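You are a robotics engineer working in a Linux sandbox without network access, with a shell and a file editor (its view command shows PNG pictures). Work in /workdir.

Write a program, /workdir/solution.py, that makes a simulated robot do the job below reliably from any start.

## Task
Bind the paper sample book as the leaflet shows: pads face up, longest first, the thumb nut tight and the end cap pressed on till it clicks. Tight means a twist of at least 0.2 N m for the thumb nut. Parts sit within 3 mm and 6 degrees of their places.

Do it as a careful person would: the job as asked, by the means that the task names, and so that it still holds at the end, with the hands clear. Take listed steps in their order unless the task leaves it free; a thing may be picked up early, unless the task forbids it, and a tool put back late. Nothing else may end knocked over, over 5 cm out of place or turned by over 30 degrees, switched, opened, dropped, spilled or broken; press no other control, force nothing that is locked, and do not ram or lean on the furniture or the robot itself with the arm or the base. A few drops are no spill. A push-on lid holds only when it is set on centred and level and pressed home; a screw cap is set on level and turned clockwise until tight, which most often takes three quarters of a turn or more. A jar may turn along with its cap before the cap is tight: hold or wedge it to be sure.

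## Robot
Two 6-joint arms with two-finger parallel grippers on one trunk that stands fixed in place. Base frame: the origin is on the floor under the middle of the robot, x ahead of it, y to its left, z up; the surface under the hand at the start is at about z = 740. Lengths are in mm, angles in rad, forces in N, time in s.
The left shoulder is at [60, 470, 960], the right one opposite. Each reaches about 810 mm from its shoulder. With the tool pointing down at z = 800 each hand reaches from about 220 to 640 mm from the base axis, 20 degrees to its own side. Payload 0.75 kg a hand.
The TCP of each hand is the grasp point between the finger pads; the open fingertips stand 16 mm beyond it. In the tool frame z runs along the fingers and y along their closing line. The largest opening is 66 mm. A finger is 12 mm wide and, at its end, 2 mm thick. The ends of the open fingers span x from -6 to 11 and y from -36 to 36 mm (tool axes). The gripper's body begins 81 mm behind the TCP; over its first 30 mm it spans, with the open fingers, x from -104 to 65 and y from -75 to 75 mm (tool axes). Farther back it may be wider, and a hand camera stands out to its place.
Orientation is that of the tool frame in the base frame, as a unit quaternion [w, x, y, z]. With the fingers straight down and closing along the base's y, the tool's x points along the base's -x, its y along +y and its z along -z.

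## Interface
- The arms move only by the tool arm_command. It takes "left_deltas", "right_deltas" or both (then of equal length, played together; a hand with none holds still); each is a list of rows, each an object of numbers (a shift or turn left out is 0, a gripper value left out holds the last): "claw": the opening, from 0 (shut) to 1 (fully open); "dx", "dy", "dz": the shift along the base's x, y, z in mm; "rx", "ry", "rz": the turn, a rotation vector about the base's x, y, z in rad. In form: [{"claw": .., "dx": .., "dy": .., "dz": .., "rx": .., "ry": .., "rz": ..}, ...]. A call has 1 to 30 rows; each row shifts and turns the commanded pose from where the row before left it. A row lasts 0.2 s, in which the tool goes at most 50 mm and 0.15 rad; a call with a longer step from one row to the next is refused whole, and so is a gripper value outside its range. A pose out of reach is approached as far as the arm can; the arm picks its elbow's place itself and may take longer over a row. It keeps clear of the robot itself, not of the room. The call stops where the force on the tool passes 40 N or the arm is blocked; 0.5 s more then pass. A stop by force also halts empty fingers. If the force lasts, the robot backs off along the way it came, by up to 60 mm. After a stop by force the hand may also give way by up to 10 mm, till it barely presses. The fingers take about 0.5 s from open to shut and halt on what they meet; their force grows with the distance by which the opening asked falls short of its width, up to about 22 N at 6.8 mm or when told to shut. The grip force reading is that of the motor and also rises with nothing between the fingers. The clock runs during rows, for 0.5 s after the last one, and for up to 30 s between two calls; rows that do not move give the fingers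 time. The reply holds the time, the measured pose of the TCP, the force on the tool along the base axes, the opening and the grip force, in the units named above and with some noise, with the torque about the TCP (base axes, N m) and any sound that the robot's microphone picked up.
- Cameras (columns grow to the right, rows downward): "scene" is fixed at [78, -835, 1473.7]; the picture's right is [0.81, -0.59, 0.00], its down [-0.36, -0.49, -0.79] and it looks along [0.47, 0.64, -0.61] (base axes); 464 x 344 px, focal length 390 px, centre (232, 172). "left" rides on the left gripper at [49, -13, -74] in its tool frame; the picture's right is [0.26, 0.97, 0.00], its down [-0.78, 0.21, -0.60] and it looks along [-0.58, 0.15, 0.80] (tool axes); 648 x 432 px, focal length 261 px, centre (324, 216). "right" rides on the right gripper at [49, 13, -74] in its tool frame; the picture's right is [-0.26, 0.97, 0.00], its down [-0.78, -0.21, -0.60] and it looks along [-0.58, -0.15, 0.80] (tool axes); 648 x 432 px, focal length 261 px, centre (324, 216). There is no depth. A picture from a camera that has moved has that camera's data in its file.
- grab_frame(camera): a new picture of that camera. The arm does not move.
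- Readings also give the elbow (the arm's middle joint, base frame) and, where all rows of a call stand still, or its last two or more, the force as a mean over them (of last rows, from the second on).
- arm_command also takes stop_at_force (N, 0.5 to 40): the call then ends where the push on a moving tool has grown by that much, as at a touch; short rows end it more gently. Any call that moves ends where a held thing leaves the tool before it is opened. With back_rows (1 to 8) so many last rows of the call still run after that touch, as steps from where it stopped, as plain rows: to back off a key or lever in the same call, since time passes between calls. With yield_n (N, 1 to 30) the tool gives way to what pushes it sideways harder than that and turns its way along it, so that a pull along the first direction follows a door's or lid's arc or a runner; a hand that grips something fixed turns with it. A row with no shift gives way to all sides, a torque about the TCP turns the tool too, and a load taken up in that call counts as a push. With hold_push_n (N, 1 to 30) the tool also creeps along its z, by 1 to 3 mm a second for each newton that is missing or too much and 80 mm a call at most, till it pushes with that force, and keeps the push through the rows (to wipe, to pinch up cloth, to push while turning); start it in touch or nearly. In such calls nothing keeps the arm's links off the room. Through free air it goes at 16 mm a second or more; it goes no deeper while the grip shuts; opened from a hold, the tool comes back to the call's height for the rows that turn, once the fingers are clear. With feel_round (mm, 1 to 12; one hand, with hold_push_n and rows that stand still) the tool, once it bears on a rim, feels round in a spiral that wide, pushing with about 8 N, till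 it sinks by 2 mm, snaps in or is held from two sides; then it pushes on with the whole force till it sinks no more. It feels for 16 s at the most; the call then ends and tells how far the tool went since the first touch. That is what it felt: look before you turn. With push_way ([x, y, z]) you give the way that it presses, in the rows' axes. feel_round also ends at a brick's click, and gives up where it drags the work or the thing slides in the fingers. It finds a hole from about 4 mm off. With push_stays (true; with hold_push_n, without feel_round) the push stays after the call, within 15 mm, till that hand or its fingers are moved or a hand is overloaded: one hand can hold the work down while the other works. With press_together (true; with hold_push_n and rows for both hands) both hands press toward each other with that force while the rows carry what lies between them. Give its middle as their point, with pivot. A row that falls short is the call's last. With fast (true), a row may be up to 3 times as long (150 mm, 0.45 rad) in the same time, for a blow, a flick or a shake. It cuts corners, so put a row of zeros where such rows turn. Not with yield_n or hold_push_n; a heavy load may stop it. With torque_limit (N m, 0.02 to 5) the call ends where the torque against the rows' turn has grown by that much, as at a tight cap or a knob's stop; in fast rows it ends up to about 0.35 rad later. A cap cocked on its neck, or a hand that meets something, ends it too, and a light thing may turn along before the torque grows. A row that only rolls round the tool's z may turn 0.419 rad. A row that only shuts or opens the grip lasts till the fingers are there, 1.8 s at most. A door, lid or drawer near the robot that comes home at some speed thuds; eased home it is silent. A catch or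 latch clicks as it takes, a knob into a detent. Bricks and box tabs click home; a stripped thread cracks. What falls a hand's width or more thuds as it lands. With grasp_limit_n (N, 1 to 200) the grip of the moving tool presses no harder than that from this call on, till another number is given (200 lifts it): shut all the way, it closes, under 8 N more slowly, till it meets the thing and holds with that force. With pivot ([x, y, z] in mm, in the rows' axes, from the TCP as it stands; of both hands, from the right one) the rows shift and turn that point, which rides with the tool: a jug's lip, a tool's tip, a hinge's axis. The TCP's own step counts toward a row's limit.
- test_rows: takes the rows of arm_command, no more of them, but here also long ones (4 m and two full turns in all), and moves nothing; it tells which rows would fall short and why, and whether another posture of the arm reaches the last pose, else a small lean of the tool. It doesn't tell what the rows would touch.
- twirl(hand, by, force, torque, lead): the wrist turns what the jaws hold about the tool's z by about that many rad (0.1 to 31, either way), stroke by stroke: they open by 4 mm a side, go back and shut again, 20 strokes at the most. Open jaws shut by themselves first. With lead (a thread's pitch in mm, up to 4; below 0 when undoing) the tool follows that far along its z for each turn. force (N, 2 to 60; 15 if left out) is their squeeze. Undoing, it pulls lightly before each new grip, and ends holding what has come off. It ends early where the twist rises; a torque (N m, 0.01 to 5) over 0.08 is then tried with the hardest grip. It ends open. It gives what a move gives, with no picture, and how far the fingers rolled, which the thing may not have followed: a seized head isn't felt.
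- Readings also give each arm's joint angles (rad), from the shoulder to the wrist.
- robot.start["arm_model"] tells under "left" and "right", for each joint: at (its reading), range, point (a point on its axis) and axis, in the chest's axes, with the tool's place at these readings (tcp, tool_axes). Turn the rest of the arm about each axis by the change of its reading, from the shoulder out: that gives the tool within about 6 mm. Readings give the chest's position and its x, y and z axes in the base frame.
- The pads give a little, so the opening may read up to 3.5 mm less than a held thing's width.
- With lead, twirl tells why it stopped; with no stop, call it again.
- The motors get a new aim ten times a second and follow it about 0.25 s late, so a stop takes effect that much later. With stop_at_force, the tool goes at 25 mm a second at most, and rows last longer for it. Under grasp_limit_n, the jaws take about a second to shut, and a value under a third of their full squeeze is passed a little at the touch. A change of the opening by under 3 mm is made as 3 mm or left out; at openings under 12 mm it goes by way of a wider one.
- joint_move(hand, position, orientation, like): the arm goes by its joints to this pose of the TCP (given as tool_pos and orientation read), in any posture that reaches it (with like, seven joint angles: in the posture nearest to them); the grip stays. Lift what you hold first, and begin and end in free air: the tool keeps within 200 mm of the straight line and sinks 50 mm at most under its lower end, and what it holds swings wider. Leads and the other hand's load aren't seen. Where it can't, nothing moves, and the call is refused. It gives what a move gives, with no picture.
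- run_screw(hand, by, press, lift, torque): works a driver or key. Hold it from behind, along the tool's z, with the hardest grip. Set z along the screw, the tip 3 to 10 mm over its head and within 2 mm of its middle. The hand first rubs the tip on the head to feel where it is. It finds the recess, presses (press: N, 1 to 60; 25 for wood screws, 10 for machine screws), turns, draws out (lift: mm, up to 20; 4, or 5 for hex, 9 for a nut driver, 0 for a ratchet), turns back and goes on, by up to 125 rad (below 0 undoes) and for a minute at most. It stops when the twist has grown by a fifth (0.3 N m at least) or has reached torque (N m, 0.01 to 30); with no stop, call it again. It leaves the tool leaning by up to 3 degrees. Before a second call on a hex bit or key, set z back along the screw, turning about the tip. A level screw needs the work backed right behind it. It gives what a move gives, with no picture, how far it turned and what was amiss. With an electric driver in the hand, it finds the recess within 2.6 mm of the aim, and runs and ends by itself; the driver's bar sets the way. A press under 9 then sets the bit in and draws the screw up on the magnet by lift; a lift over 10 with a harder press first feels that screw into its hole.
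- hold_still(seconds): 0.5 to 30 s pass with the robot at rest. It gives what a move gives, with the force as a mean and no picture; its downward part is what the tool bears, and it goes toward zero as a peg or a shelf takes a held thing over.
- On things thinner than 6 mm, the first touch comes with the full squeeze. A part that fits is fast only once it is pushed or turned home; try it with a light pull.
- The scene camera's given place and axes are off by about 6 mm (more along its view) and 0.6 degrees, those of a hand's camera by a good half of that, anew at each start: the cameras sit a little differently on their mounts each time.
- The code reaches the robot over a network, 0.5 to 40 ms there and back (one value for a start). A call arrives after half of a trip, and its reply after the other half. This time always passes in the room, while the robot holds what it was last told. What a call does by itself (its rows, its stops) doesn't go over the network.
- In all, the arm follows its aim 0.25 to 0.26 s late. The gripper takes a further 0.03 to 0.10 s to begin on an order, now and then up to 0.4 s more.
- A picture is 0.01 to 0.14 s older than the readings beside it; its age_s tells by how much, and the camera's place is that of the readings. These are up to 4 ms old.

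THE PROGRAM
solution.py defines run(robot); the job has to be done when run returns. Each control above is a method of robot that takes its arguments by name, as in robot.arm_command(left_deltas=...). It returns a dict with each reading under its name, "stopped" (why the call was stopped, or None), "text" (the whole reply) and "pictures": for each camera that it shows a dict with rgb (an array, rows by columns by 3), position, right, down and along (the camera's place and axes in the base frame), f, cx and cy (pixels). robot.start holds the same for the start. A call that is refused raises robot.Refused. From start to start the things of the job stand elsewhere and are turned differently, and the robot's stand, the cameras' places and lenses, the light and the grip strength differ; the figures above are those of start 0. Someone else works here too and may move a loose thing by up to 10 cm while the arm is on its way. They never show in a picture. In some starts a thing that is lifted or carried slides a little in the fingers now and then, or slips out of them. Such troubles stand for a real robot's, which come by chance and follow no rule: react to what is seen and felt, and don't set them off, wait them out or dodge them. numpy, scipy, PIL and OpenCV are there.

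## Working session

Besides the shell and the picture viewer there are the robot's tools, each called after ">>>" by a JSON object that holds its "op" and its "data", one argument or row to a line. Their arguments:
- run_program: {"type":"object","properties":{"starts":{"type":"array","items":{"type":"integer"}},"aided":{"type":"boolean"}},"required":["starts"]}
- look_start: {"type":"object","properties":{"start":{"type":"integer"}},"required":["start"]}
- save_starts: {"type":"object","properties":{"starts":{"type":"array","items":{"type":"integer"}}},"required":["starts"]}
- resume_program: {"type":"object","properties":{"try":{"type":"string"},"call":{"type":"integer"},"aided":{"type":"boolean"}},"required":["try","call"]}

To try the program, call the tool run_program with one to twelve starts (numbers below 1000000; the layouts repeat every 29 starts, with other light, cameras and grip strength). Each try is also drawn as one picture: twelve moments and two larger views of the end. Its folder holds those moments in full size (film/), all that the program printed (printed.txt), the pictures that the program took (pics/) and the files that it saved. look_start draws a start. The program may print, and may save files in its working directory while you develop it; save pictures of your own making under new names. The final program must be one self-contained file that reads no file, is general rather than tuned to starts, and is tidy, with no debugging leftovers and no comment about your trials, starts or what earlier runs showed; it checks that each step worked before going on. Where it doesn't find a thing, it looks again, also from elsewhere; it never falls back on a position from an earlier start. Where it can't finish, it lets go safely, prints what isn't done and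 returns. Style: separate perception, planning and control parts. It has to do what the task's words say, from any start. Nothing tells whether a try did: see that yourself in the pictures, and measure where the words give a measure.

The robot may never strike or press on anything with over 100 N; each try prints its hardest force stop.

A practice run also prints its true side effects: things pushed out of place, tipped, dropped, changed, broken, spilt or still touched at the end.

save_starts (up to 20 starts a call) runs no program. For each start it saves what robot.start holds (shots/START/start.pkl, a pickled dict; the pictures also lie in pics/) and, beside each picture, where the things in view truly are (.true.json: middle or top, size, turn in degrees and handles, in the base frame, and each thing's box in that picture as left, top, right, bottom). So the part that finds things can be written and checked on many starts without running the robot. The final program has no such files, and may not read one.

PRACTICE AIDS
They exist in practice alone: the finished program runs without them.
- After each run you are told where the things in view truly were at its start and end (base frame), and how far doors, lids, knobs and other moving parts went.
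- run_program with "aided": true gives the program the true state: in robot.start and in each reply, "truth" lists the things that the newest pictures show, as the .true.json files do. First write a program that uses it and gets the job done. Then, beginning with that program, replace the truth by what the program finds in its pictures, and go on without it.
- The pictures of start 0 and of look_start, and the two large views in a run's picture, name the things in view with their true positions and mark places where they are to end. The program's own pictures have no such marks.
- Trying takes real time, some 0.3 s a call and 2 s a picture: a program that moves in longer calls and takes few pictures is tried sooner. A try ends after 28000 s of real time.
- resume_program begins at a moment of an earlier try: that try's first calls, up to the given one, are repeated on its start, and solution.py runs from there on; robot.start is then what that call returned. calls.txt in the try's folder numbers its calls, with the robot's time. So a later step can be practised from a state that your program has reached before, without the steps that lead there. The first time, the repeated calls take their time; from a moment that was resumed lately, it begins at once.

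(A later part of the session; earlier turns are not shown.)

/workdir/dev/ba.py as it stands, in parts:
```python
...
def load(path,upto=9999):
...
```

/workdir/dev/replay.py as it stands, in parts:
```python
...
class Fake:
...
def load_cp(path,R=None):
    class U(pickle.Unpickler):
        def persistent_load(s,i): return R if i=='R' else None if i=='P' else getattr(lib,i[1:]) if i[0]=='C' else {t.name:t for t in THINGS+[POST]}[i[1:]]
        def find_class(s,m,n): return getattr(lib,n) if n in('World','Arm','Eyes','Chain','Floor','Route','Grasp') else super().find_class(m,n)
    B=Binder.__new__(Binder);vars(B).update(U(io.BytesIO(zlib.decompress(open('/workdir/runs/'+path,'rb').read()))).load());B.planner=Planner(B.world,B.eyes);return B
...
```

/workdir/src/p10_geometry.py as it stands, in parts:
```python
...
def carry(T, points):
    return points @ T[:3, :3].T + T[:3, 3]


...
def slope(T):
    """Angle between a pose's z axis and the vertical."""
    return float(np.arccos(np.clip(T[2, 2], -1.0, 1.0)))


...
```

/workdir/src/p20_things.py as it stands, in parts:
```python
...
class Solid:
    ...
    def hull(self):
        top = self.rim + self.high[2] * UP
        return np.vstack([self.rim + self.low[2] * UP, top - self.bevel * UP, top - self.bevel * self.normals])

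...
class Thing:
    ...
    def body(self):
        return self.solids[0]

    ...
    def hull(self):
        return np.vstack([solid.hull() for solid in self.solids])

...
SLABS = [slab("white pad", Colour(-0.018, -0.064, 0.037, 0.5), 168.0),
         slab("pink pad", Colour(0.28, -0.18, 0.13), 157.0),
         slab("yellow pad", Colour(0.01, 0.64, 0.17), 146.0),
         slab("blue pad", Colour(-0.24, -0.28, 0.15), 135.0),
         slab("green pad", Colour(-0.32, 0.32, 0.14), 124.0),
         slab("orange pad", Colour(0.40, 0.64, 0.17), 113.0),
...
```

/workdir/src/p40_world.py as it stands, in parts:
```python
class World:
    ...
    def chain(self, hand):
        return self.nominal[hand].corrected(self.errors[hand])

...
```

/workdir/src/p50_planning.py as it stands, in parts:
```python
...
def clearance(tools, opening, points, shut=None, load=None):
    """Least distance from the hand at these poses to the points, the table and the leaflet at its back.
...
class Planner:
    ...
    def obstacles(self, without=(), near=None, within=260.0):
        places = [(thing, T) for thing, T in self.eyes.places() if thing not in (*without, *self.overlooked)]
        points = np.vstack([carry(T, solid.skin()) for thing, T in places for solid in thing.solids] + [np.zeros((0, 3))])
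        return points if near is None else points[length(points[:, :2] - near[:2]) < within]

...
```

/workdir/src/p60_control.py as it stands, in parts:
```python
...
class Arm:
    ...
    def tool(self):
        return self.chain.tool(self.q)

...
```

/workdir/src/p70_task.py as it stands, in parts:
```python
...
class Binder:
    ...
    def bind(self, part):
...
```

```bash
cd /workdir; cat src/p10_geometry.py src/p20_things.py; cat dev/trace.py; cat dev/nn.sh dev/raw.py dev/k2.py dev/replay.py dev/sm.py
```

```text
"""Binds the paper sample book: pads, cover and clamp plate on the posts, then nut and end cap."""

import copy
from contextlib import suppress
from dataclasses import dataclass
from itertools import product

import cv2
import numpy as np
from scipy.spatial.transform import Rotation

# =============================================================================
# Geometry.  Lengths in mm, angles in rad, poses as 4 x 4 matrices.
# =============================================================================

UP = np.array([0.0, 0.0, 1.0])


def rotation(vector):
    return cv2.Rodrigues(np.array(vector, float))[0]


def pose(turn=None, place=(0.0, 0.0, 0.0)):
    T = np.eye(4)
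    if turn is not None:
        T[:3, :3] = turn
    T[:3, 3] = place
    return T


def shift(x=0.0, y=0.0, z=0.0):
    return pose(None, (x, y, z))


def spin(axis, angle):
    """Turn(s) about coordinate axis 0, 1 or 2; angle may be an array."""
    angle = np.asarray(angle, float)
    T = np.zeros(angle.shape + (4, 4))
    i, j = (axis + 1) % 3, (axis + 2) % 3
    T[..., axis, axis] = T[..., 3, 3] = 1.0
    T[..., i, i] = T[..., j, j] = np.cos(angle)
    T[..., j, i] = np.sin(angle)
    T[..., i, j] = -T[..., j, i]
    return T


def level(x, y, z, yaw):
    return shift(x, y, z) @ spin(2, yaw)


def from_axes(axes, place):
    """Pose from three axes that are only nearly orthonormal."""
    u, _, vt = np.linalg.svd(np.transpose(axes))
    return pose(u @ vt, place)


def inverse(T):
    out = np.zeros_like(T)
    R = np.swapaxes(T[..., :3, :3], -1, -2)
    out[..., :3, :3] = R
    out[..., :3, 3] = -(R @ T[..., :3, 3:])[..., 0]
    out[..., 3, 3] = 1.0
    return out


def carry(T, points):
    return points @ T[:3, :3].T + T[:3, 3]


def heading(T):
    return np.arctan2(T[..., 1, 0], T[..., 0, 0])


def slope(T):
    """Angle between a pose's z axis and the vertical."""
    return float(np.arccos(np.clip(T[2, 2], -1.0, 1.0)))


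def wrap(angle):
    return (angle + np.pi) % (2 * np.pi) - np.pi


def length(v):
    return np.linalg.norm(v, axis=-1)


def unit(v):
    return v / np.maximum(length(v), 1e-9)[..., None]


def difference(A, B):
    """Shift and rotation vector, in the base's axes, that take pose B to pose A."""
    turn = Rotation.from_matrix(A[:3, :3] @ B[:3, :3].T).as_rotvec()
    return np.r_[A[:3, 3] - B[:3, 3], turn]


def nudged(T, step):
    """Inverse of difference: pose T shifted and turned in the base's axes."""
    return pose(rotation(step[3:]) @ T[:3, :3], T[:3, 3] + step[:3])


def blend(A, B, share):
    return nudged(A, difference(B, A) * share)


class Chain:
    """Kinematics of one arm: waist, shoulder, elbow and a roll-pitch-roll wrist.

    Joint angles are those of the right arm; the left arm's readings are mirrored into them.
    """

    JOINTS = [0, 1, 3, 4, 5, 6]
    AXES = (2, 1, 1, 2, 1, 2)

    def __init__(self, model, chest):
        points = np.array(model["point"])[self.JOINTS] + chest[2] * UP
        mirror = np.sign(model["axis"][0][2])
        self.signs = np.array([mirror, 1, 1, mirror, 1, mirror])
        self.limits = np.array(model["range"])[self.JOINTS]
        self.zero = np.zeros(6)
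        self.base = shift(*points[1])
        upper = points[2] - points[1]
        self.upper = length(upper)
        self.fore = length(points[4] - points[2])
        self.hand = shift(z=length(model["tcp"] + chest[2] * UP - points[4]))
        at = self.angles(model["at"])
        self.crook = np.arctan2(upper[0] * np.cos(at[0]) + upper[1] * np.sin(at[0]), upper[2]) - at[1]

    def angles(self, reading):
        return np.array(reading)[self.JOINTS] * self.signs

    def reading(self, q):
        return np.insert(q * self.signs, 2, 0.0).tolist()

    def corrected(self, errors):
        """This arm with errors in its joints' zeros, its base, its links and its hand."""
        other = copy.copy(self)
        other.zero = errors[:6]
        other.base = nudged(self.base, errors[6:12])
        other.upper, other.fore = self.upper + errors[12], self.fore + errors[13]
        other.hand = self.hand @ nudged(np.eye(4), errors[14:20] + errors[20:26])
        return other

    def frames(self, q):
        """Frames of the six joints and of the tool."""
        links = [np.eye(4)] * 6
        links[2] = shift(self.upper * np.sin(self.crook), 0.0, self.upper * np.cos(self.crook))
        links[3] = shift(z=self.fore)
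        T, out = self.base, []
        for link, axis, angle in zip(links, self.AXES, q + self.zero):
            T = T @ link @ spin(axis, angle)
            out.append(T)
        return out + [T @ self.hand]

    def tool(self, q):
        return self.frames(q)[-1]

    def jacobian(self, q):
        frames = self.frames(q)
        axes = np.array([F[:3, k] for F, k in zip(frames, self.AXES)])
        levers = frames[-1][:3, 3] - np.array([F[:3, 3] for F in frames[:6]])
        return np.vstack([np.cross(axes, levers).T, axes.T])

    def solve(self, T):
        """Elbow-up joint angles for tool pose(s) T, and how much reach (mm) is left over."""
        T = inverse(self.base) @ T @ inverse(self.hand)
        wrist = T[..., :3, 3]
        a, b = self.upper, self.fore
        span = np.clip(length(wrist), 50.0, a + b - 0.01)
        bend = np.arccos((span * span - a * a - b * b) / (2 * a * b))
        lift = np.arctan2(b * np.sin(bend), a + b * np.cos(bend))
        waist = np.arctan2(wrist[..., 1], wrist[..., 0])
        shoulder = np.arctan2(length(wrist[..., :2]), wrist[..., 2]) - lift - self.crook
        elbow = bend + self.crook
        W = inverse(spin(2, waist) @ spin(1, shoulder + elbow)) @ T
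        q = np.stack([waist, shoulder, elbow, np.arctan2(W[..., 1, 2], W[..., 0, 2]),
                      np.arccos(np.clip(W[..., 2, 2], -1, 1)), np.arctan2(W[..., 2, 1], -W[..., 2, 0])], axis=-1)
        return wrap(q - self.zero), a + b - length(wrist)


# =============================================================================
# The things of the job, as the leaflet shows them.  A part's frame lies on its
# underside at its first hole, with x toward its far end.  The stand's frame
# lies on its base at the tall post, so a bound part is just raised from there.
# =============================================================================

TABLE = 740.0
REST = TABLE + 12.0
POST_PITCH = 28.0
BASE = 14.0
TALL_POST = 100.0
SHORT_POST = 73.0
WORK_AREA = np.array([[212.0, -760.0], [810.0, 540.0]])


@dataclass(frozen=True)
class Colour:
    """Log ratios red/green and green/blue and a range of brightness, all relative to the table's."""
    red: float
    yellow: float
    spread: float
    darkest: float = 0.15
    lightest: float = 4.0
    also: tuple = ()  # other looks of the same stuff

    def likeness(self, rgb, tint=0.0):
        """How like this colour the pixels are, 0 to 1; a tint from coloured things nearby may be allowed for."""
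        red, green, blue = np.moveaxis(rgb + 0.024, -1, 0)
        light = (red + green + blue) / 3
        spread = self.spread + tint * (1.0 + 1.0 / light)
        off = np.hypot(np.log(red / green) - self.red, np.log(green / blue) - self.yellow) / spread
        like = 1.0 / (1.0 + off ** 4 + (self.darkest / light) ** 8 + (light / self.lightest) ** 8)
        return np.max([like] + [look.likeness(rgb) for look in self.also], axis=0)


BLACK = Colour(0.0, 0.0, 0.25, 0.0, 0.5)
CHARCOAL = Colour(0.0, 0.0, 0.25, 0.07, 0.5)
BRASS = Colour(0.26, 1.05, 0.28, 0.1, also=(Colour(0.1, 0.6, 0.45, 1.05),))  # it may glint
TURNED_BRASS = Colour(0.27, 1.4, 0.3, 0.08, also=(BRASS, Colour(0.2, 0.6, 0.16, 0.1), Colour(0.0, 0.5, 0.25, 0.7)))
STEEL = Colour(0.0, 0.0, 0.2, 0.1)
WOOD = Colour(0.24, 0.3, 0.12, 0.12)
BARE = Colour(0.0, 0.0, 0.06, 0.42)


class Solid:
    """An upright prism on the x axis: a box, or a rod where no width is given."""

    def __init__(self, colour, back, front, bottom, top, width=None, bevel=0.0, knurl=0.0, trust=1.0):
        self.colour, self.round, self.bevel, self.knurl = colour, width is None, bevel, knurl
        half = (front - back if self.round else width) / 2
        self.low, self.high = np.array([back, -half, bottom]), np.array([front, half, top])
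        self.middle = (self.low + self.high) / 2
        if self.round:
            self.normals = circle(int(np.clip(4 * half, 16, 53)))
            self.rim = self.middle * [1, 1, 0] + half * self.normals
            self.weights = np.full(len(self.rim), trust)
        else:
            corners = np.array([[back, -half, 0], [front, -half, 0], [front, half, 0], [back, half, 0]])
            sides = [np.linspace(a, b, int(length(b - a) / 3) + 4)[1:-1] for a, b in zip(corners, np.roll(corners, -1, 0))]
            self.rim = np.vstack(sides)
            counts = np.array([len(side) for side in sides])
            self.normals = np.repeat([[0.0, -1, 0], [1, 0, 0], [0, 1, 0], [-1, 0, 0]], counts, axis=0)
            self.weights = trust * np.repeat(np.minimum(1.0, 18.0 / counts), counts)  # a side's samples share errors

    def skin(self):
        """Points that stand for it as an obstacle: its top, and the axis of a tall one."""
        axis = np.linspace(self.middle * [1, 1, 0], self.middle * [1, 1, 0] + self.high[2] * UP, 12)
        if self.round:
            return np.vstack([self.rim[::2] + self.high[2] * UP, axis])
        xs, ys = (np.linspace(a, b, int((b - a) / 9) + 2) for a, b in zip(self.low[:2], self.high[:2]))
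        return np.array(list(product(xs, ys, [self.high[2]])))

    def hull(self):
        top = self.rim + self.high[2] * UP
        return np.vstack([self.rim + self.low[2] * UP, top - self.bevel * UP, top - self.bevel * self.normals])

    def outside(self, points):
        """How far points lie outside this solid's box."""
        return np.maximum(self.low - points, points - self.high).max(axis=-1)

    def hides(self, eye, points):
        """Which points lie behind or in this solid's box, seen from the eye."""
        way = points - eye
        way = np.where(np.abs(way) < 1e-6, 1e-6, way)
        a, b = (self.low - eye) / way, (self.high - eye) / way
        enter, leave = np.minimum(a, b).max(axis=1), np.maximum(a, b).min(axis=1)
        return (enter < leave) & (enter < 1.0 - 1.0 / length(way)) & (leave > 0.0)


def circle(count):
    angles = np.arange(count) * 2 * np.pi / count
    return np.c_[np.cos(angles), np.sin(angles), np.zeros(count)]


@dataclass
class Emblem:
    """What marks one face of a part: a bend in brightness across three rows of points, at one of several places."""
    rows: np.ndarray  # place, row, point, coordinate
    least: float
    on_top: bool


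@dataclass(eq=False)
class Thing:
    name: str
    solids: list
    holes: tuple = ()
    bore: float = 3.45
    emblem: Emblem = None
    blind: bool = False  # its hole is open only at the underside

    @property
    def labelled(self):
        return self.emblem is not None and self.emblem.on_top

    @property
    def body(self):
        return self.solids[0]

    @property
    def is_stand(self):
        return self.name == STAND.name

    @property
    def size(self):
        return self.body.high - self.body.low

    def twin(self, T, like):
        """Of the poses in which a round or symmetric thing looks as at T, the one nearest to another."""
        turn = heading(inverse(T) @ like)
        if not self.body.round:
            turn = np.pi * np.round(turn / np.pi)
        return T @ shift(self.body.middle[0]) @ spin(2, turn) @ shift(-self.body.middle[0])

    def hull(self):
        return np.vstack([solid.hull() for solid in self.solids])

    def face(self, eye):
        """Points on the plain part of the face that it shows to an eye."""
        body = self.body
        z = np.clip(eye[2], body.low[2] + 1.0, body.high[2] - 1.0)
        if body.round:
            return 0.6 * body.rim + z * UP
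        xs = np.arange(body.low[0] + 4.0, body.high[0] - (14.0 if self.labelled else 3.0), 6.0)
        return np.array([[x, y * body.high[1], z] for x in xs for y in (-0.85, -0.5, 0.5, 0.85)])

    def mouths(self, eye):
        """The middles of the holes that an eye looks into."""
        steep = unit(eye - self.body.middle)[2]
        shown = steep < -0.3 or steep > 0.3 and not self.blind
        return [np.array([x, 0.0, self.body.high[2] * (steep > 0.0)]) for x in self.holes if shown]

    def stances(self):
        """Turns about its middle into the ways in which it may lie after a fall, the right way first."""
        if self.body.round:
            tilts = (np.pi / 2, 2.43) if self.body.bevel else (np.pi / 2,)
            turns = [np.eye(4), spin(0, np.pi)] + [spin(2, k * np.pi / 6) @ spin(1, tilt) for tilt in tilts for k in range(12)]
        else:
            tilts = [np.eye(4)] + [spin(axis, angle) for axis in (0, 1) for angle in (0.35, -0.35, 0.8, -0.8)]
            turns = [tilt @ spin(0, over) for tilt in tilts for over in (0.0, np.pi)[:1 + self.labelled]]
        turns = [shift(*self.body.middle) @ turn @ shift(*-self.body.middle) for turn in turns]
        return [shift(z=-carry(turn, self.hull())[:, 2].min()) @ turn for turn in turns]


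def slab(name, colour, long, width=48.0, thick=7.0, labelled=True):
    end = long - 14.0
    rows = np.array([[[(end - x, y0 + y, 0.0) for y in range(0, 20, 2)] for x in (5.5, 14.0, 22.5)] for y0 in (-16, -2)])
    lettering = Emblem(rows, 0.026, True) if labelled else None
    return Thing(name, [Solid(colour, -14.0, end, 0.0, thick, width)], (0.0, POST_PITCH), emblem=lettering)


STAND = Thing("stand", [Solid(BLACK, -24.9, 165.4, -BASE, 0.0, 69.7, bevel=0.5),
                        Solid(STEEL, -3.0, 3.0, 0.0, TALL_POST, bevel=0.1),
                        Solid(STEEL, POST_PITCH - 3.0, POST_PITCH + 3.0, 0.0, SHORT_POST, bevel=0.1)])
PLATE = slab("clamp plate", BRASS, 56.0, 26.0, 6.0, labelled=False)
SLABS = [slab("white pad", Colour(-0.018, -0.064, 0.037, 0.5), 168.0),
         slab("pink pad", Colour(0.28, -0.18, 0.13), 157.0),
         slab("yellow pad", Colour(0.01, 0.64, 0.17), 146.0),
         slab("blue pad", Colour(-0.24, -0.28, 0.15), 135.0),
         slab("green pad", Colour(-0.32, 0.32, 0.14), 124.0),
         slab("orange pad", Colour(0.40, 0.64, 0.17), 113.0),
         slab("purple pad", Colour(0.21, -0.44, 0.14), 102.0),
         slab("cream pad", Colour(0.05, 0.155, 0.07, 0.5), 91.0),
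         slab("red pad", Colour(0.89, 0.04, 0.25, 0.1), 80.0),
         slab("cover board", BLACK, 70.0, thick=5.0),
         PLATE]
BOSS = Emblem(np.array([[(radius + step) * arc for step in (-1.5, 0.0, 1.5)]
                        for radius in (6.5, 7.5, 8.5, 9.5) for arc in np.split(circle(36), 12)]), 0.17, False)
NUT = Thing("thumb nut", [Solid(TURNED_BRASS, -13.25, 13.25, 4.5, 14.0, knurl=0.4),
                          Solid(TURNED_BRASS, -7.25, 7.25, 0.0, 4.5)], (0.0,), bore=3.0, emblem=BOSS)
CAP = Thing("end cap", [Solid(CHARCOAL, -7.5, 7.5, 0.0, 16.0, bevel=3.0)], (0.0,), bore=3.0, blind=True)
POST = Thing("post", [Solid(STEEL, -3.0, 3.0, 0.0, 26.0)])  # the piece by which the stand is dragged
PARTS = SLABS + [NUT, CAP]
THINGS = [STAND] + PARTS
SEATS = dict(zip(SLABS + [NUT], np.cumsum([0.0] + [part.size[2] for part in SLABS])))
SEATS[CAP] = TALL_POST - 9.0
THREAD_START = SEATS[NUT] + 6.0  # the nut slides down the post this far
LOAD = len(STAND.solids)  # which of a loaded stand's solids is the uppermost part


def in_place(part, T):
    """Whether a pad, the cover or the plate at a pose in the stand's frame lies on its seat."""
    seat = shift(z=SEATS[part])
    miss = difference(part.twin(T, seat) if part is PLATE else T, seat)
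    return length(miss[:2]) < 2.5 and abs(miss[2]) < 3.0 and length(miss[3:]) < 0.08


def loaded_stand(top):
    """The stand as it looks with a part uppermost; that part has some play on the posts."""
    (back, _, _), (front, half, thick) = top.body.low, top.body.high
    solid = Solid(top.body.colour, back, front, SEATS[top], SEATS[top] + thick, 2 * half, trust=0.15)
    return Thing(STAND.name, STAND.solids + [solid])


# ---- development only ----
import pickle as _pickle, time as _time, functools as _ft, traceback as _tb
np.set_printoptions(precision=2,suppress=True,linewidth=200)
class Recorder:
    def __init__(s,robot):
        s._r=robot; s.start=robot.start; s.Refused=robot.Refused; s.log=[('start',{},robot.start,0.)]; s.t=0; s.notes=[]; s.moves=[]; s.seen={}
    def __getattr__(s,name):
        f=getattr(s._r,name)
        def call(**kw):
            try: r=f(**kw)
            except s.Refused as e:
                s.log.append((name,kw,'refused: '+str(e),0)); note('REFUSED',name,str(e)[:150]); raise
            s.log.append((name,kw,r,_time.process_time())); s.t=r.get('time_s',s.t)
            ex=[l for l in r.get('text','').split('\n') if l and not l.startswith(('left','right','chest','time','stops so','truth'))]
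            if ex and name!='grab_frame': note('!',name,*ex)
            for t in r.get('truth',[]):
                c=np.r_[t['centre'],t['yaw'],t['tilt']];n=t['name']
                if not any(k in n for k in('sample','cover','clamp p','thumb','end cap')): continue
                o=s.seen.get(n);s.seen[n]=c
                if o is not None and (np.abs(c-o)>[1.5,1.5,1.5,2.5,2.5]).any(): note('T',n.split()[0] if 'stand' not in n else 'stand',o,'->',c)
            return r
        return call
_R=None;_depth=[0]
def note(*a):
    _R.notes.append(f"{_R.t:6.1f} #{len(_R.log)-1:<4d}"+' '*_depth[0]+' '.join(_f(x) for x in a))
def _f(x):
    if isinstance(x,Thing): return x.name.split()[0]
    if isinstance(x,Arm): return x.hand[0].upper()
    if isinstance(x,Route): return f"route[{x.hand} c{x.cost:.1f} {_g(x.grasp)} {'' if x.spot is None else _f(x.spot)}]"
    if isinstance(x,Grasp): return _g(x)
    if isinstance(x,Pull): return f'pull[{x.hand} {_f(x.tool)} {x.step} {_f(x.blocker)}]'
    if isinstance(x,Sighting): return f"sh{x.share:.2f} sc{x.score:.2f} sp{x.spill:.2f} mk{x.marks:.2f}"
    if isinstance(x,Picture): return 'pic'
    if isinstance(x,np.ndarray) and x.shape==(4,4): return f"({x[0,3]:.1f},{x[1,3]:.1f},{x[2,3]:.1f} y{np.degrees(heading(x)):.1f} s{np.degrees(min(slope(x),np.pi-slope(x))):.1f})"
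    if isinstance(x,float): return f"{x:.2f}"
    if isinstance(x,(list,tuple)): return '['+' '.join(_f(y) for y in x[:5])+']'
    return str(x)
def _g(g):
    d=-g.tool[:3,2];return f"x{g.tool[0,3]:.0f} lean{np.degrees(np.arcsin(g.tool[2,0])):.0f} turn{np.degrees(np.arctan2(-g.tool[0,1],g.tool[1,1])):.0f} w{g.width:.0f}"
def _wrap(cls,name,after=None,enter=True):
    f=getattr(cls,name,None)
    if f is None: return
    def g(self,*a,**k):
        if enter: note('>',name,*a)
        _depth[0]+=1
        try: r=f(self,*a,**k)
        finally: _depth[0]-=1
        x=after(self,r,*a,**k) if after else [r]
        if x is not None and (after or r is not None): note('<',name,*x)
        return r
    setattr(cls,name,g)
_D=np.array([1,1,1,57.3,57.3,57.3])
for _n in 'bind sweep inspect drag_stand haul free move_stand pull approach pick recover put_down aim thread check_seat press_on set_aside turn_over restore_stand tighten withdraw'.split(): _wrap(Binder,_n)
_wrap(Binder,'line_up',lambda s,r,arm,*a,**k:[difference(s.offset(arm),np.eye(4))*_D],False)
_wrap(Binder,'reached',lambda s,r,arm,h,*a,**k:[h,r,difference(s.offset(arm),np.eye(4))*_D if arm.held else ''],False)
_tn=Arm.turn
def _tn2(s,turns,*a,**k):
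    q=s.q;_tn(s,turns,*a,**k);note('turn',(turns*1e3).round(1),'err',((s.q-q-turns)*1e3).round(1),s.chain.jacobian(q)[:3]@(s.q-q-turns))
Arm.turn=_tn2
import io as _io,os as _os
class _P(_pickle.Pickler):
    def persistent_id(s,o):
        if isinstance(o,Thing): return 'T'+o.name
        if isinstance(o,Recorder): return 'R'
        if isinstance(o,Planner): return 'P'
        if isinstance(o,type) and globals().get(o.__name__) is o and o.__module__==World.__module__: return 'C'+o.__name__
class _U(_pickle.Unpickler):
    def persistent_load(s,i): return _R if i=='R' else None if i=='P' else globals()[i[1:]] if i[0]=='C' else {t.name:t for t in THINGS+[POST]}[i[1:]]
    def find_class(s,m,n): return globals()[n] if n in('World','Arm','Eyes','Chain','Floor','Route','Grasp') else super().find_class(m,n)
def checkpoint(B,name):
    b=_io.BytesIO();_P(b).dump(dict(vars(B)));import zlib;open(f'cp_{name}.pkl','wb').write(zlib.compress(b.getvalue(),1));note('checkpoint',name)
def restore(path):
    B=Binder.__new__(Binder);vars(B).update(_U(_io.BytesIO(__import__('zlib').decompress(open(path,'rb').read()))).load());B.planner=Planner(B.world,B.eyes);return B
_bd=Binder.bind
def _bd2(s,part):
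    if part not in s.eyes.bound: checkpoint(s,part.name.split()[0])
    return _bd(s,part)
Binder.bind=_bd2
_wrap(World,'observe',lambda s,r,hand,th,g:[hand[0],th,g,s.poses[th]],False)
_wrap(Arm,'set_opening',lambda s,r,o:[s,float(o),s.opening] if o==0 else None,False)
_wrap(Arm,'move',lambda s,r,goal,*a,**k:[s,goal,r*_D,s.reply[s.hand+'_force']],False)
_mg=Eyes.measure_grip
def _mg2(s,arm,pic,*a,**k):
    g0=arm.grip;r=_mg(s,arm,pic,*a,**k);note('grip',r,difference(inverse(g0)@arm.grip,np.eye(4))*_D,'tip',carry(inverse(arm.grip),FINGERTIP));return r
Eyes.measure_grip=_mg2
_ln=Arm.learn
def _ln2(s,aim,way):
    _R.moves.append((s.hand,len(_R.log)-1,s._before,aim,way,s.q,s.lag.copy()));_ln(s,aim,way)
Arm.learn=_ln2
_fo=Arm.follow
def _fo2(s,*a,**k):
    s._before=s.q;return _fo(s,*a,**k)
Arm.follow=_fo2
_wrap(Planner,'pull',None,False);_wrap(Arm,'feel_round');_wrap(Eyes,'on_stand',lambda s,r,arm,pic,part,*a:[part,None if r is None else difference(r,np.eye(4))*_D],False)
_wrap(Arm,'roll',lambda s,r,a,*x,**k:[float(a),r,s.q[5],s.twist(),s.opening],False)
_wrap(Arm,'press',lambda s,r,f:[f,s.tool(),s.reply[s.hand+'_force'],s.heard],False)
_ft0=Picture.fit
def _ft2(s,thing,*a):
    r=_ft0(s,thing,*a)
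    if _VERBOSE and r: note('  fit',thing,r,r.pose)
    return r
_VERBOSE=False
Picture.fit=_ft2
_run=run
def run(robot):
    global _R
    _R=Recorder(robot)
    try: _run(_R)
    except Exception: note(_tb.format_exc());print(_tb.format_exc()[-600:])
    finally:
        open('notes.txt','w').write('\n'.join(_R.notes)+'\n')
        _pickle.dump(_R.seen,open('seen.pkl','wb'));_pickle.dump(_R.log,open('log.pkl','wb'));_pickle.dump(_R.moves,open('moves.pkl','wb'));print('cpu',round(_time.process_time()))
#!/bin/bash
# nn.sh run from to [grep -v pattern]
awk -v a=$2 -v b=$3 '{n=substr($2,2)+0} (n>=a && n<=b)' /workdir/runs/$1/notes.txt | grep -v -E "${4:-XXXX}" | sed 's/  */ /g; s/^ *[0-9.]* //' | cut -c1-170
"""raw.py run:i,j,k ... -> sheet of raw pictures"""
import sys,pickle,cv2,numpy as np
ims=[]
for a in sys.argv[1:]:
    run,ids=a.split(':');L=pickle.load(open(f'/workdir/runs/{run}/log.pkl','rb'))
    for i in map(int,ids.split(',')):
        while L[i][0]!='grab_frame': i+=1
        im=L[i][2]['pictures'][L[i][1]['camera']]['rgb'][:,:,::-1].copy();cv2.putText(im,f'{run[-7:]} {i} {L[i][1]["camera"]}',(5,420),0,.6,(0,255,255),1);ims.append(im)
c=3 if len(ims)>4 else 2
while len(ims)%c: ims.append(ims[0]*0)
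cv2.imwrite('/workdir/v/m.png',np.vstack([np.hstack(ims[i:i+c]) for i in range(0,len(ims),c)]))
from replay import *
B=load_cp('030_start39/cp_orange.pkl')
arm=B.arms['left'];P=B.planner
goal=arm.chain.solve(PARKED['left'])[0]
print(arm.q,goal)
way=P.path(arm,goal);print(way)
pts=P.obstacles([])
L=pickle.load(open('/workdir/runs/030_start39/log.pkl','rb'))
print(L[224][1]);print(L[224][2]['text'])
a=arm.q
for b in way:
    for q in np.linspace(a,b,14):
        T=arm.chain.tool(q);print(T[:3,3],clearance(T,arm.opening,pts))
    a=b
"""replay a logged run through the current sources; hooks may be added by the importer"""
from lib import *
import lib,os
class Done(BaseException): pass
class Fake:
    class Refused(Exception): pass
    def __init__(s,run,stop=10**9):
        s.L=pickle.load(open(f'/workdir/runs/{run}/log.pkl','rb'));s.i=0;s.start=s.L[0][2];s.stop=stop
    def __getattr__(s,name):
        def call(**kw):
            s.i+=1
            if s.i>=len(s.L) or s.i>s.stop: raise Done
            n,k,r,_=s.L[s.i]
            if n!=name: print('diverged at',s.i,name,n);raise Done
            if isinstance(r,str): raise s.Refused(r)
            return r
        return call
def replay(run,stop=10**9,onpic=None,cp=None):
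    import re
    R=Fake(run,stop)
    if cp:
        R.i=int(re.search(r'#(\d+) +checkpoint '+cp,open(f'/workdir/runs/{run}/notes.txt').read()).group(1));B=load_cp(f'{run}/cp_{cp}.pkl',R)
        B.work=lambda:[B.bind(p) for p in PARTS if p not in B.eyes.bound]
    else: B=Binder(R)
    lib.note=lib.checkpoint=lambda *a:None
    if onpic:
        f=B.eyes.picture
        def g(arm,*a,**k):
            p=f(arm,*a,**k);onpic(R.i,B,arm,p);return p
        B.eyes.picture=g
    try: B.work()
    except (Done,Stuck): pass
    return B
import io,zlib
def load_cp(path,R=None):
    class U(pickle.Unpickler):
        def persistent_load(s,i): return R if i=='R' else None if i=='P' else getattr(lib,i[1:]) if i[0]=='C' else {t.name:t for t in THINGS+[POST]}[i[1:]]
        def find_class(s,m,n): return getattr(lib,n) if n in('World','Arm','Eyes','Chain','Floor','Route','Grasp') else super().find_class(m,n)
    B=Binder.__new__(Binder);vars(B).update(U(io.BytesIO(zlib.decompress(open('/workdir/runs/'+path,'rb').read()))).load());B.planner=Planner(B.world,B.eyes);return B
def at(B,run,i,_c={}):
    """picture i of a run, seen with the state B"""
    if run not in _c: _c[run]=pickle.load(open(f'/workdir/runs/{run}/log.pkl','rb'))
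    L=_c[run];hand=L[i][1]['camera'];arm=B.arms[hand]
    j=max(k for k in range(i) if isinstance(L[k][2],dict) and hand+'_tool_pos' in L[k][2]);arm.read(L[j][2])
    class R:
        def grab_frame(s,**k): return L[i][2]
    arm.swaying=False;B.eyes.robot=R();return arm,B.eyes.picture(arm)
"""summary of runs: verdict from the truth, retries and anomalies"""
import sys,re,glob,pickle,numpy as np,os
np.set_printoptions(precision=1,suppress=True,linewidth=200)
ORD='white pink yellow blue green orange purple cream red cover clamp thumb end'.split()
LEN=[168,157,146,135,124,113,102,91,80,70,56]
def verdict(d):
    last=pickle.load(open(d+'/seen.pkl','rb')) if os.path.exists(d+'/seen.pkl') else None
    if not last: return '?'
    g={('stand' if 'stand' in k else k.split()[0]):v for k,v in last.items()};S=g['stand'];a=np.radians(S[3]);R=np.array([[np.cos(a),np.sin(a)],[-np.sin(a),np.cos(a)]]);bad=[]
    Z=[757.5+7*k for k in range(9)]+[819.5,825,835,853];X=[l/2-14 for l in LEN]+[0,0]
    for n,x,z in zip(ORD,X,Z):
        if n not in g: bad.append(n+'?');continue
        p=g[n];e=np.r_[R@(p[:2]-S[:2])+[70.2-x,0],p[2]-z];y=(p[3]-S[3]+180)%360-180
        if n=='clamp': y=(y+90)%180-90
        if n in('thumb','end'): y=0
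        if np.abs(e).max()>3.0 or abs(y)>4 or p[4]>4 or (n=='end' and p[2]>853): bad.append(f'{n}{e}y{y}t{p[4]}')
    return 'OK' if not bad else 'BAD '+' '.join(bad[:3])+(' ...' if len(bad)>3 else '')
for pat in sys.argv[1:]:
  for d in sorted(glob.glob(f'/workdir/runs/{pat}*'),key=lambda d:(d.split('/')[-1][:3],int(d.split('start')[1]))):
    N=open(d+'/notes.txt').read().split('\n');part=None;ev=[];cnt={}
    for l in N:
        m=re.match(r'\s*([\d.]+) #(\d+) *(.*)',l)
        if not m:
            if 'Error' in l: ev.append(l)
            continue
        i,t=m.group(2),m.group(3)
        def add(x): ev.append(f'{part}#{i}:{x}')
        if t.startswith('> bind'): part=t.split()[2][:3];picks=0
        if t.startswith('> pick'):
            picks+=1
            if picks>2: add('pick%d'%picks)
        if t.startswith('< reached') and 'False' in t: add('miss'+t.split()[2][:2])
        if t.startswith(('> sweep','> pull','> drag','> feel','> set_aside','> turn_over','> restore','> recover')) and part: add(t.split()[1])
        if t.startswith('< aim False') or t.startswith('< check_seat False'): add(t.split()[1]+'F')
        if t.startswith('grip False'): add('gripF')
        if t.startswith('grip True'):
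            v=np.array(re.search(r'\[(.*?)\]',t).group(1).split(),float)
            if np.abs(v[:3]).max()>3.0 or np.abs(v[3:]).max()>4: add(f'slid{np.abs(v[:3]).max():.0f}mm{np.abs(v[3:]).max():.0f}deg')
        if t.startswith('!') and not any(k in t for k in('snap','torque grew','since the first')): add(t[2:90].replace('arm_command','').replace('the commanded pose is now the measured one',''))
        if t.startswith('T '):
            n=t.split()[1];o,c=[np.array(x.split(),float) for x in re.findall(r'\[(.*?)\]',t)]
            if (n[:3]!=part and np.abs(o-c)[:3].max()>6 and (n=='stand' or c[2]<757 and o[2]<757 and n!='white')) or (c[4]>30 and o[4]<=30 and c[2]<775): add(f'T {n}{o}->{c}')
    print(d.split('/')[-1],N[-2].split()[0],verdict(d),open(d+'/printed.txt').read().strip().replace('\n',' | ')[-200:]);print('    ','; '.join(ev[:40]))
```

```bash
cd /workdir/dev; ./nn.sh 038_start43 215 300 'turn \['; sed -n 225,240p ../runs/038_start43/calls.txt | cut -c1-250
```

```text
#215 < observe r stand sh1.00 sc1.00 sp0.03 mk0.97 (451.9,-146.9,753.9 y4.2 s0.0)
#215 < on_stand yellow [ 0.01 0.2 16.61 -0.38 0.36 0.14]
#215 < check_seat True
#215 checkpoint blue
#215 > bind blue
#217 > approach L blue route[left c13.7 x6 lean23 turn180 w48 (332.0,66.5,740.0 y90.0 s0.0)] True
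#217 > inspect L blue (620.1,182.9,767.1 y-82.3 s22.9)
#219 < move L (610.9,180.9,819.4 y-60.0 s17.2) [ 1.04 -0.94 0.18 -0.36 -0.08 -0.03] [1.00 -0.50 5.40]
#220 < observe l blue sh0.76 sc1.00 sp0.02 mk1.00 (619.3,189.1,752.0 y-82.4 s0.0)
#220 < inspect pic
#220 < observe l purple sh1.00 sc1.00 sp0.01 mk1.00 (527.7,319.6,752.0 y-83.4 s0.0)
#223 < move L (617.8,200.2,808.6 y-82.3 s22.9) [-0.02 0.58 -2.07 0.08 0.13 -0.31] [-26.10 8.40 1.70]
#224 < observe l blue sh0.61 sc1.00 sp0.02 mk1.00 (619.3,189.1,752.0 y-82.4 s0.0)
#224 < approach route[left c11.7 x6 lean23 turn180 w48 (332.0,66.5,740.0 y90.0 s0.0)]
#224 > pick L blue x6 lean23 turn180 w48
#225 < move L (619.4,188.2,780.0 y-82.4 s22.9) [-0.77 0.95 -0.89 -0. 0.07 0.05] [-15.90 6.90 3.70]
#226 < move L (619.8,185.5,773.6 y-82.4 s22.9) [-1.13 1.22 -2.73 0.09 0.38 0.05] [-28.50 11.10 4.20]
#227 < move L (620.2,182.8,767.1 y-82.4 s22.9) [ 0.56 0.78 -2.72 0.06 0.21 0.16] [-29.30 11.30 3.50]
#228 < set_opening L 0.00 47.20
#229 T blue [631. 132. 756. -83. 0.] -> [630. 134. 781. -83. 1.]
#229 < move L (621.2,183.0,799.2 y-82.2 s22.7) [-1.51 2.27 -9.07 0.64 1.04 0.18] [-3.30 0.40 -7.80]
#230 grip True [ 1.27 0.19 -0.02 0.04 -0.6 -0.85] tip [13.29 0.01 -1.32]
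#230 < pick True
#230 > put_down L (332.0,66.5,740.0 y90.0 s0.0)
#231 T blue [630. 134. 781. -83. 1.] -> [617. 143. 862. -82. 18.]
#232 T blue [617. 143. 862. -82. 18.] -> [336. 58. 811. -95. 111.]
#232 T green [463. 105. 755. -78. 0.] -> [374. -15. 753. -18. 11.]
#232 T thumb [555. -40. 747. 8. 0.] -> [554. -47. 747. 21. 0.]
#233 T blue [336. 58. 811. -95. 111.] -> [343. 12. 767. -89. 160.]
#233 T green [374. -15. 753. -18. 11.] -> [389. -60. 751. 9. 14.]
#234 T blue [343. 12. 767. -89. 160.] -> [339. 14. 758. -89. 168.]
#234 < move L (332.1,71.7,787.1 y91.0 s22.1) [ 1. -2.13 0.88 -0.19 0.04 0. ] [0.80 -0.80 4.10]
#235 grip False [0. 0. 0. 0. 0. 0.] tip [13.29 0.01 -1.32]
#236 T blue [339. 14. 758. -89. 168.] -> [339. 13. 745. -89. 179.]
#236 < move L (332.1,71.7,762.1 y91.0 s22.1) [ 0.9 -1.52 0.28 -0.04 0.1 -0.16] [2.10 -4.30 5.50]
#237 < move L (332.1,71.7,752.4 y91.0 s22.1) [ 0.88 -1.56 7.15 0.01 -0.16 -0.25] [4.90 -9.90 14.30]
#239 < move L (333.4,53.2,798.5 y91.0 s22.0) [-1.42 1.71 -5.08 0.6 0.25 0.42] [-2.10 4.30 -7.00]
#240 > approach R blue route[right c2.4 x3 lean-11 turn-0 w48 ] True
#240 > inspect R blue (332.9,67.7,764.8 y-90.2 s11.5)
#243 < move R (333.0,77.3,817.6 y-90.0 s17.2) [ 0.2 -0. 0.79 -0.02 -0.12 -0. ] [-1.10 -3.20 4.20]
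#244 < observe r blue sh0.36 sc1.00 sp0.04 mk1.00 (332.6,68.2,740.0 y-89.4 s0.0)
#244 < inspect pic
#247 < observe r blue sh1.00 sc0.81 sp0.03 mk1.00 (332.8,68.0,740.0 y-89.4 s0.0)
#247 < approach route[right c0.3 x8 lean11 turn-0 w48 ]
#247 > pick R blue x8 lean11 turn-0 w48
#248 < move R (333.0,57.2,769.2 y90.6 s11.5) [-1.84 0.12 -1.18 -0.24 -0.27 0.23] [-10.30 -19.70 4.80]
#249 < move R (332.9,58.6,762.4 y90.6 s11.5) [ 0.9 0.01 -0.7 0.13 0.04 -0.25] [-11.50 -19.60 4.00]
#250 < move R (332.9,60.0,755.5 y90.6 s11.5) [ 1.97 0.5 1.03 0.13 -0.02 0.08] [-8.00 -15.90 4.10]
#252 < set_opening R 0.00 47.60
#253 T blue [340. 12. 744. -90. 180.] -> [342. 14. 778. -90. 180.]
#253 T green [389. -60. 751. 9. 13.] -> [392. -70. 743. 8. 0.]
#253 < move R (334.8,60.5,790.4 y90.8 s11.4) [ 1.3 1.01 0.34 0.18 -0.31 0.21] [8.90 15.40 -8.20]
#254 grip True [ 0.03 -0.03 -0.14 0.08 -0. -0.53] tip [1.98 0.05 0.88]
#254 < pick True
#254 > aim R
#255 T blue [341. 14. 778. -90. 180.] -> [340. 14. 916. -90. 180.]
#256 T blue [340. 14. 916. -90. 180.] -> [ 530. -164. 917. 4. 180.]
#257 T blue [ 530. -164. 917. 4. 180.] -> [ 532. -162. 892. 4. 179.]
#258 T blue [ 532. -162. 892. 4. 179.] -> [ 531. -164. 879. 4. 180.]
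#258 < move R (480.6,-164.5,891.5 y-175.2 s11.4) [ 0.65 -1.38 -0.2 -0.07 0.21 0.22] [-0.70 -1.10 4.50]
#259 grip True [ 0.17 0.03 -0.13 -0.08 -0.06 -0.06] tip [1.81 0.02 1.01]
#259 < observe r stand sh0.38 sc1.00 sp0.04 mk0.97 (452.0,-146.9,753.9 y4.2 s0.0)
#259 < aim True
#260 T blue [ 531. -164. 879. 4. 180.] -> [ 511. -144. 865. 4. 179.]
#260 < move R (460.4,-145.5,877.6 y-175.0 s10.7) [ 0.77 0.18 0.14 0.06 0.23 -0.04] [24.30 17.50 -1.10]
#261 T blue [ 511. -144. 865. 4. 179.] -> [ 509. -144. 865. 4. 179.]
#262 T blue [ 509. -144. 865. 4. 179.] -> [ 511. -145. 866. 4. 179.]
#262 < line_up [ 2.07 0.46 108.75 0.45 -0.55 -0.03]
#263 T blue [ 511. -145. 866. 4. 179.] -> [ 510. -145. 852. 4. 180.]
#264 grip True [ 0.02 0.03 -0.16 0.05 0.01 -0.04] tip [ 1.79 -0. 1.16]
#264 < observe r stand sh0.28 sc1.00 sp0.03 mk0.00 (451.9,-146.8,753.9 y4.1 s0.0)
#264 < reached 95.50 True [ 0.28 -0.46 95.52 -0.1 0.55 -0.12]
#265 T blue [ 510. -145. 852. 4. 180.] -> [ 510. -145. 842. 4. 180.]
#265 < move R (459.2,-146.1,855.8 y-175.1 s11.5) [ 1.05 -0.21 -0.96 0.04 0.01 0.26] [4.10 2.50 5.20]
#265 > thread R
#266 T blue [ 510. -145. 842. 4. 180.] -> [ 509. -145. 833. 4. 180.]
#266 < move R (459.2,-146.1,846.8 y-175.1 s11.5) [-0.06 0.23 -0.47 0.06 0.11 -0.05] [4.00 2.00 5.20]
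#267 T blue [ 509. -145. 833. 4. 180.] -> [ 510. -145. 822. 4. 180.]
#267 < move R (459.2,-146.1,835.8 y-175.1 s11.5) [ 0.26 -0.31 -0.94 -0.04 -0.1 -0.06] [2.90 1.50 5.30]
#268 grip True [ 0.01 -0. -0.01 -0. 0. 0.02] tip [ 1.78 -0. 1.18]
#268 < observe r stand sh0.27 sc1.00 sp0.07 mk0.88 (451.7,-146.7,753.9 y4.2 s0.0)
#268 < reached 68.50 True [ 0.51 -0.45 65.45 -0.01 -0.14 -0.05]
#269 T blue [ 510. -145. 822. 4. 180.] -> [ 509. -145. 779. 4. 180.]
#269 < move R (459.0,-146.0,792.3 y-175.1 s11.5) [-0.15 -0.23 -0.69 0. 0. 0.15] [3.10 0.40 8.00]
#269 < thread True
#271 < move R (458.5,-146.0,890.0 y-174.9 s11.6) [ 0.75 0.06 2.25 0.18 -0.37 0.32] [0.80 0.00 -8.40]
#271 > check_seat R blue
#274 < observe r stand sh1.00 sc1.00 sp0.03 mk0.96 (451.7,-146.7,753.9 y4.1 s0.0)
#274 < on_stand blue [-0.71 -0.12 23.27 -0.5 0.09 0.16]
#274 < check_seat True
#274 checkpoint green
#274 > bind green
#276 > approach L green route[left c10.8 x43 lean11 turn180 w48 (332.0,24.0,740.0 y90.0 s0.0)] True
#276 > inspect L green (457.3,113.3,767.5 y-77.4 s11.5)
#278 < move L (455.3,122.0,811.6 y-77.4 s11.5) [ 1.22 0.47 0.24 -0.1 -0.23 0.04] [-12.20 10.10 3.20]
#284 < move L (433.7,96.9,928.8 y-150.0 s0.0) [ 0.67 0.42 2.95 -0.22 -0.18 0.2 ] [-5.20 6.60 2.00]
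#285 > sweep [green] 0.00
#288 < observe l green sh0.94 sc0.89 sp0.01 mk1.00 (337.1,-64.7,752.0 y7.5 s0.0)
#288 < observe l purple sh1.00 sc0.89 sp0.01 mk1.00 (528.1,319.8,752.0 y-83.5 s0.0)
#288 < observe l red sh1.00 sc0.95 sp0.01 mk1.00 (698.7,322.1,752.0 y-82.3 s0.0)
#288 < observe l end sh1.00 sc1.00 sp0.02 mk0.94 (356.9,-109.2,740.0 y6.4 s0.0)
#289 > approach R green route[right c5.6 x3 lean-11 turn-0 w48 ] True
#289 > inspect R green (338.1,-67.3,769.3 y-172.6 s11.5)
#291 < move R (365.2,-64.3,823.8 y180.0 s0.0) [ 0.39 -0.64 -1.01 -0.05 -0.11 0.08] [-10.80 -15.20 1.80]
#292 < observe r green sh1.00 sc0.61 sp0.01 mk1.00 (339.0,-71.3,752.0 y7.5 s0.0)
#292 < inspect pic
#292 < observe r end sh1.00 sc0.97 sp0.10 mk0.68 (357.0,-109.1,740.0 y8.7 s0.0)
#292 < observe r thumb sh1.00 sc1.00 sp0.11 mk1.00 (551.6,-38.5,740.1 y9.7 s0.0)
#292 < observe r stand sh0.55 sc0.97 sp0.14 mk0.92 (453.3,-145.6,754.0 y4.9 s0.0)
#295 < move R (326.0,-74.4,813.3 y-170.9 s11.4) [ 1.32 0.14 0.55 0.2 -0.05 -0.02] [1.90 2.70 5.50]
#296 < observe r green sh1.00 sc0.96 sp0.01 mk1.00 (337.0,-72.0,752.0 y9.1 s0.0)
#299 < move R (359.6,-68.4,808.5 y9.1 s22.9) [-0.21 1.6 2.26 0.31 -0.36 -0.14] [-3.80 -8.30 3.40]
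#300 < observe r green sh0.84 sc1.00 sp0.01 mk1.00 (339.0,-71.3,751.9 y8.8 s0.0)
#300 < approach route[right c10.7 x40 lean23 turn180 w48 (332.0,-24.0,740.0 y90.0 s0.0)]
#300 > pick R green x40 lean23 turn180 w48
225 282.0 s arm_command
226 283.2 s arm_command
227 284.3 s arm_command
228 285.8 s arm_command
229 287.3 s arm_command
230 287.4 s grab_frame
231 288.6 s joint_move
232 291.2 s joint_move
233 292.2 s joint_move
234 293.4 s arm_command
235 293.4 s grab_frame
236 295.2 s arm_command
237 296.6 s arm_command
238 297.5 s arm_command
239 299.1 s arm_command
240 301.4 s joint_move
```

```bash
cd /workdir/dev; cat > k7.py <<'EOF'
from replay import *
import lib
run='038_start43'
L=pickle.load(open(f'/workdir/runs/{run}/log.pkl','rb'))
for i in (229,231,232,233,234):
    n,k,r,_=L[i]
    print(i,n,{a:np.round(b,2) for a,b in k.items() if a in('position','like')},r['left_joint angles'],r['left_tool_pos'],r['time_s'])
old=lib.Planner.path
def p(self,arm,goal):
    way=old(self,arm,goal)
    if R.i>=229 and R.i<233:
        print('path',R.i,arm.q,goal);print(np.array(way))
        pts=self.obstacles([arm.held]);a=arm.q
        for b in way:
            for q in np.linspace(a,b,10):
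                T=arm.chain.tool(q);P=T@arm.grip
                print(T[:3,3],carry(P,arm.held.body.hull())[:,2].min().round(),np.degrees(slope(P)).round(),clearance(T,arm.opening,pts,load=(arm.held,arm.grip)))
            a=b
    return way
lib.Planner.path=p
import re
R=Fake(run,236);R.i=215;B=load_cp(f'{run}/cp_blue.pkl',R)
lib.note=lib.checkpoint=lambda *a:None
try:B.bind(SLABS[3])
except Done:pass
EOF
python3 k7.py
```

```text
229 arm_command {} [0.363, 1.124, 0.0, 0.648, 0.387, 1.185, 1.908] [624.2, 181.5, 793.0] 287.3
231 joint_move {'position': array([612.52, 188.15, 919.25]), 'like': array([0.36, 0.89, 0.  , 0.69, 0.37, 1.33, 1.96])} [0.36, 0.939, 0.0, 0.695, 0.374, 1.319, 1.957] [610.8, 187.8, 887.8] 288.6
232 joint_move {'position': array([333.55,  62.33, 909.92]), 'like': array([ 1.05,  0.73,  0.  ,  0.99, -0.18,  1.68, -0.56])} [1.049, 0.775, 0.0, 0.993, -0.171, 1.677, -0.564] [332.6, 64.6, 885.8] 291.2
233 joint_move {'position': array([336.55,  57.35, 806.58]), 'like': array([ 1.05,  0.87,  0.  ,  1.09, -0.17,  1.45, -0.51])} [1.049, 0.874, 0.0, 1.082, -0.173, 1.454, -0.518] [336.1, 58.2, 804.6] 292.2
234 arm_command {} [1.049, 0.909, 0.0, 1.082, -0.169, 1.452, -0.522] [332.5, 62.5, 786.4] 293.4
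path 230 [-0.36  1.12  0.65 -0.39  1.18 -1.91] [-1.05  0.9   1.1   0.17  1.45  0.52]
[[-0.36  0.92  0.7  -0.37  1.32 -1.96]
 [-1.05  0.77  1.    0.17  1.67  0.56]
 [-1.05  0.9   1.1   0.17  1.45  0.52]]
[619.72 185.32 790.09] 777.0 1.0 [37.09]
[618.97 185.73 801.36] 789.0 1.0 [36.57]
[618.03 186.24 812.61] 800.0 1.0 [42.42]
[616.88 186.84 823.81] 811.0 1.0 [51.63]
[615.54 187.53 834.97] 822.0 1.0 [62.64]
[614.   188.31 846.09] 833.0 1.0 [73.59]
[612.27 189.19 857.15] 844.0 1.0 [84.51]
[610.34 190.16 868.16] 855.0 1.0 [95.37]
[608.22 191.21 879.11] 866.0 1.0 [106.18]
[605.9  192.36 890.  ] 877.0 1.0 [116.94]
[605.9  192.36 890.  ] 877.0 1.0 [116.94]
[575.09 166.88 884.96] 862.0 5.0 [96.52]
[543.62 144.95 881.13] 849.0 10.0 [84.56]
[511.9  126.4  878.54] 840.0 13.0 [83.97]
[480.28 111.02 877.23] 835.0 15.0 [89.19]
[449.07  98.52 877.21] 835.0 15.0 [94.29]
[418.51  88.64 878.5 ] 839.0 13.0 [94.38]
[388.75  81.07 881.08] 849.0 10.0 [97.85]
[359.93  75.5  884.92] 862.0 6.0 [100.86]
[332.07  71.65 890.  ] 878.0 0.0 [111.18]
[332.07  71.65 890.  ] 878.0 0.0 [111.18]
[332.67  70.81 878.51] 866.0 0.0 [106.06]
[333.11  70.18 867.02] 855.0 0.0 [96.04]
[333.41  69.76 855.54] 843.0 0.0 [84.59]
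[333.56  69.55 844.06] 832.0 0.0 [73.13]
[333.55  69.56 832.61] 820.0 0.0 [63.81]
[333.4   69.77 821.18] 809.0 0.0 [63.98]
[333.11  70.19 809.78] 798.0 0.0 [57.66]
[332.66  70.82 798.42] 786.0 0.0 [46.31]
[332.07  71.65 787.1 ] 775.0 0.0 [35.]
```

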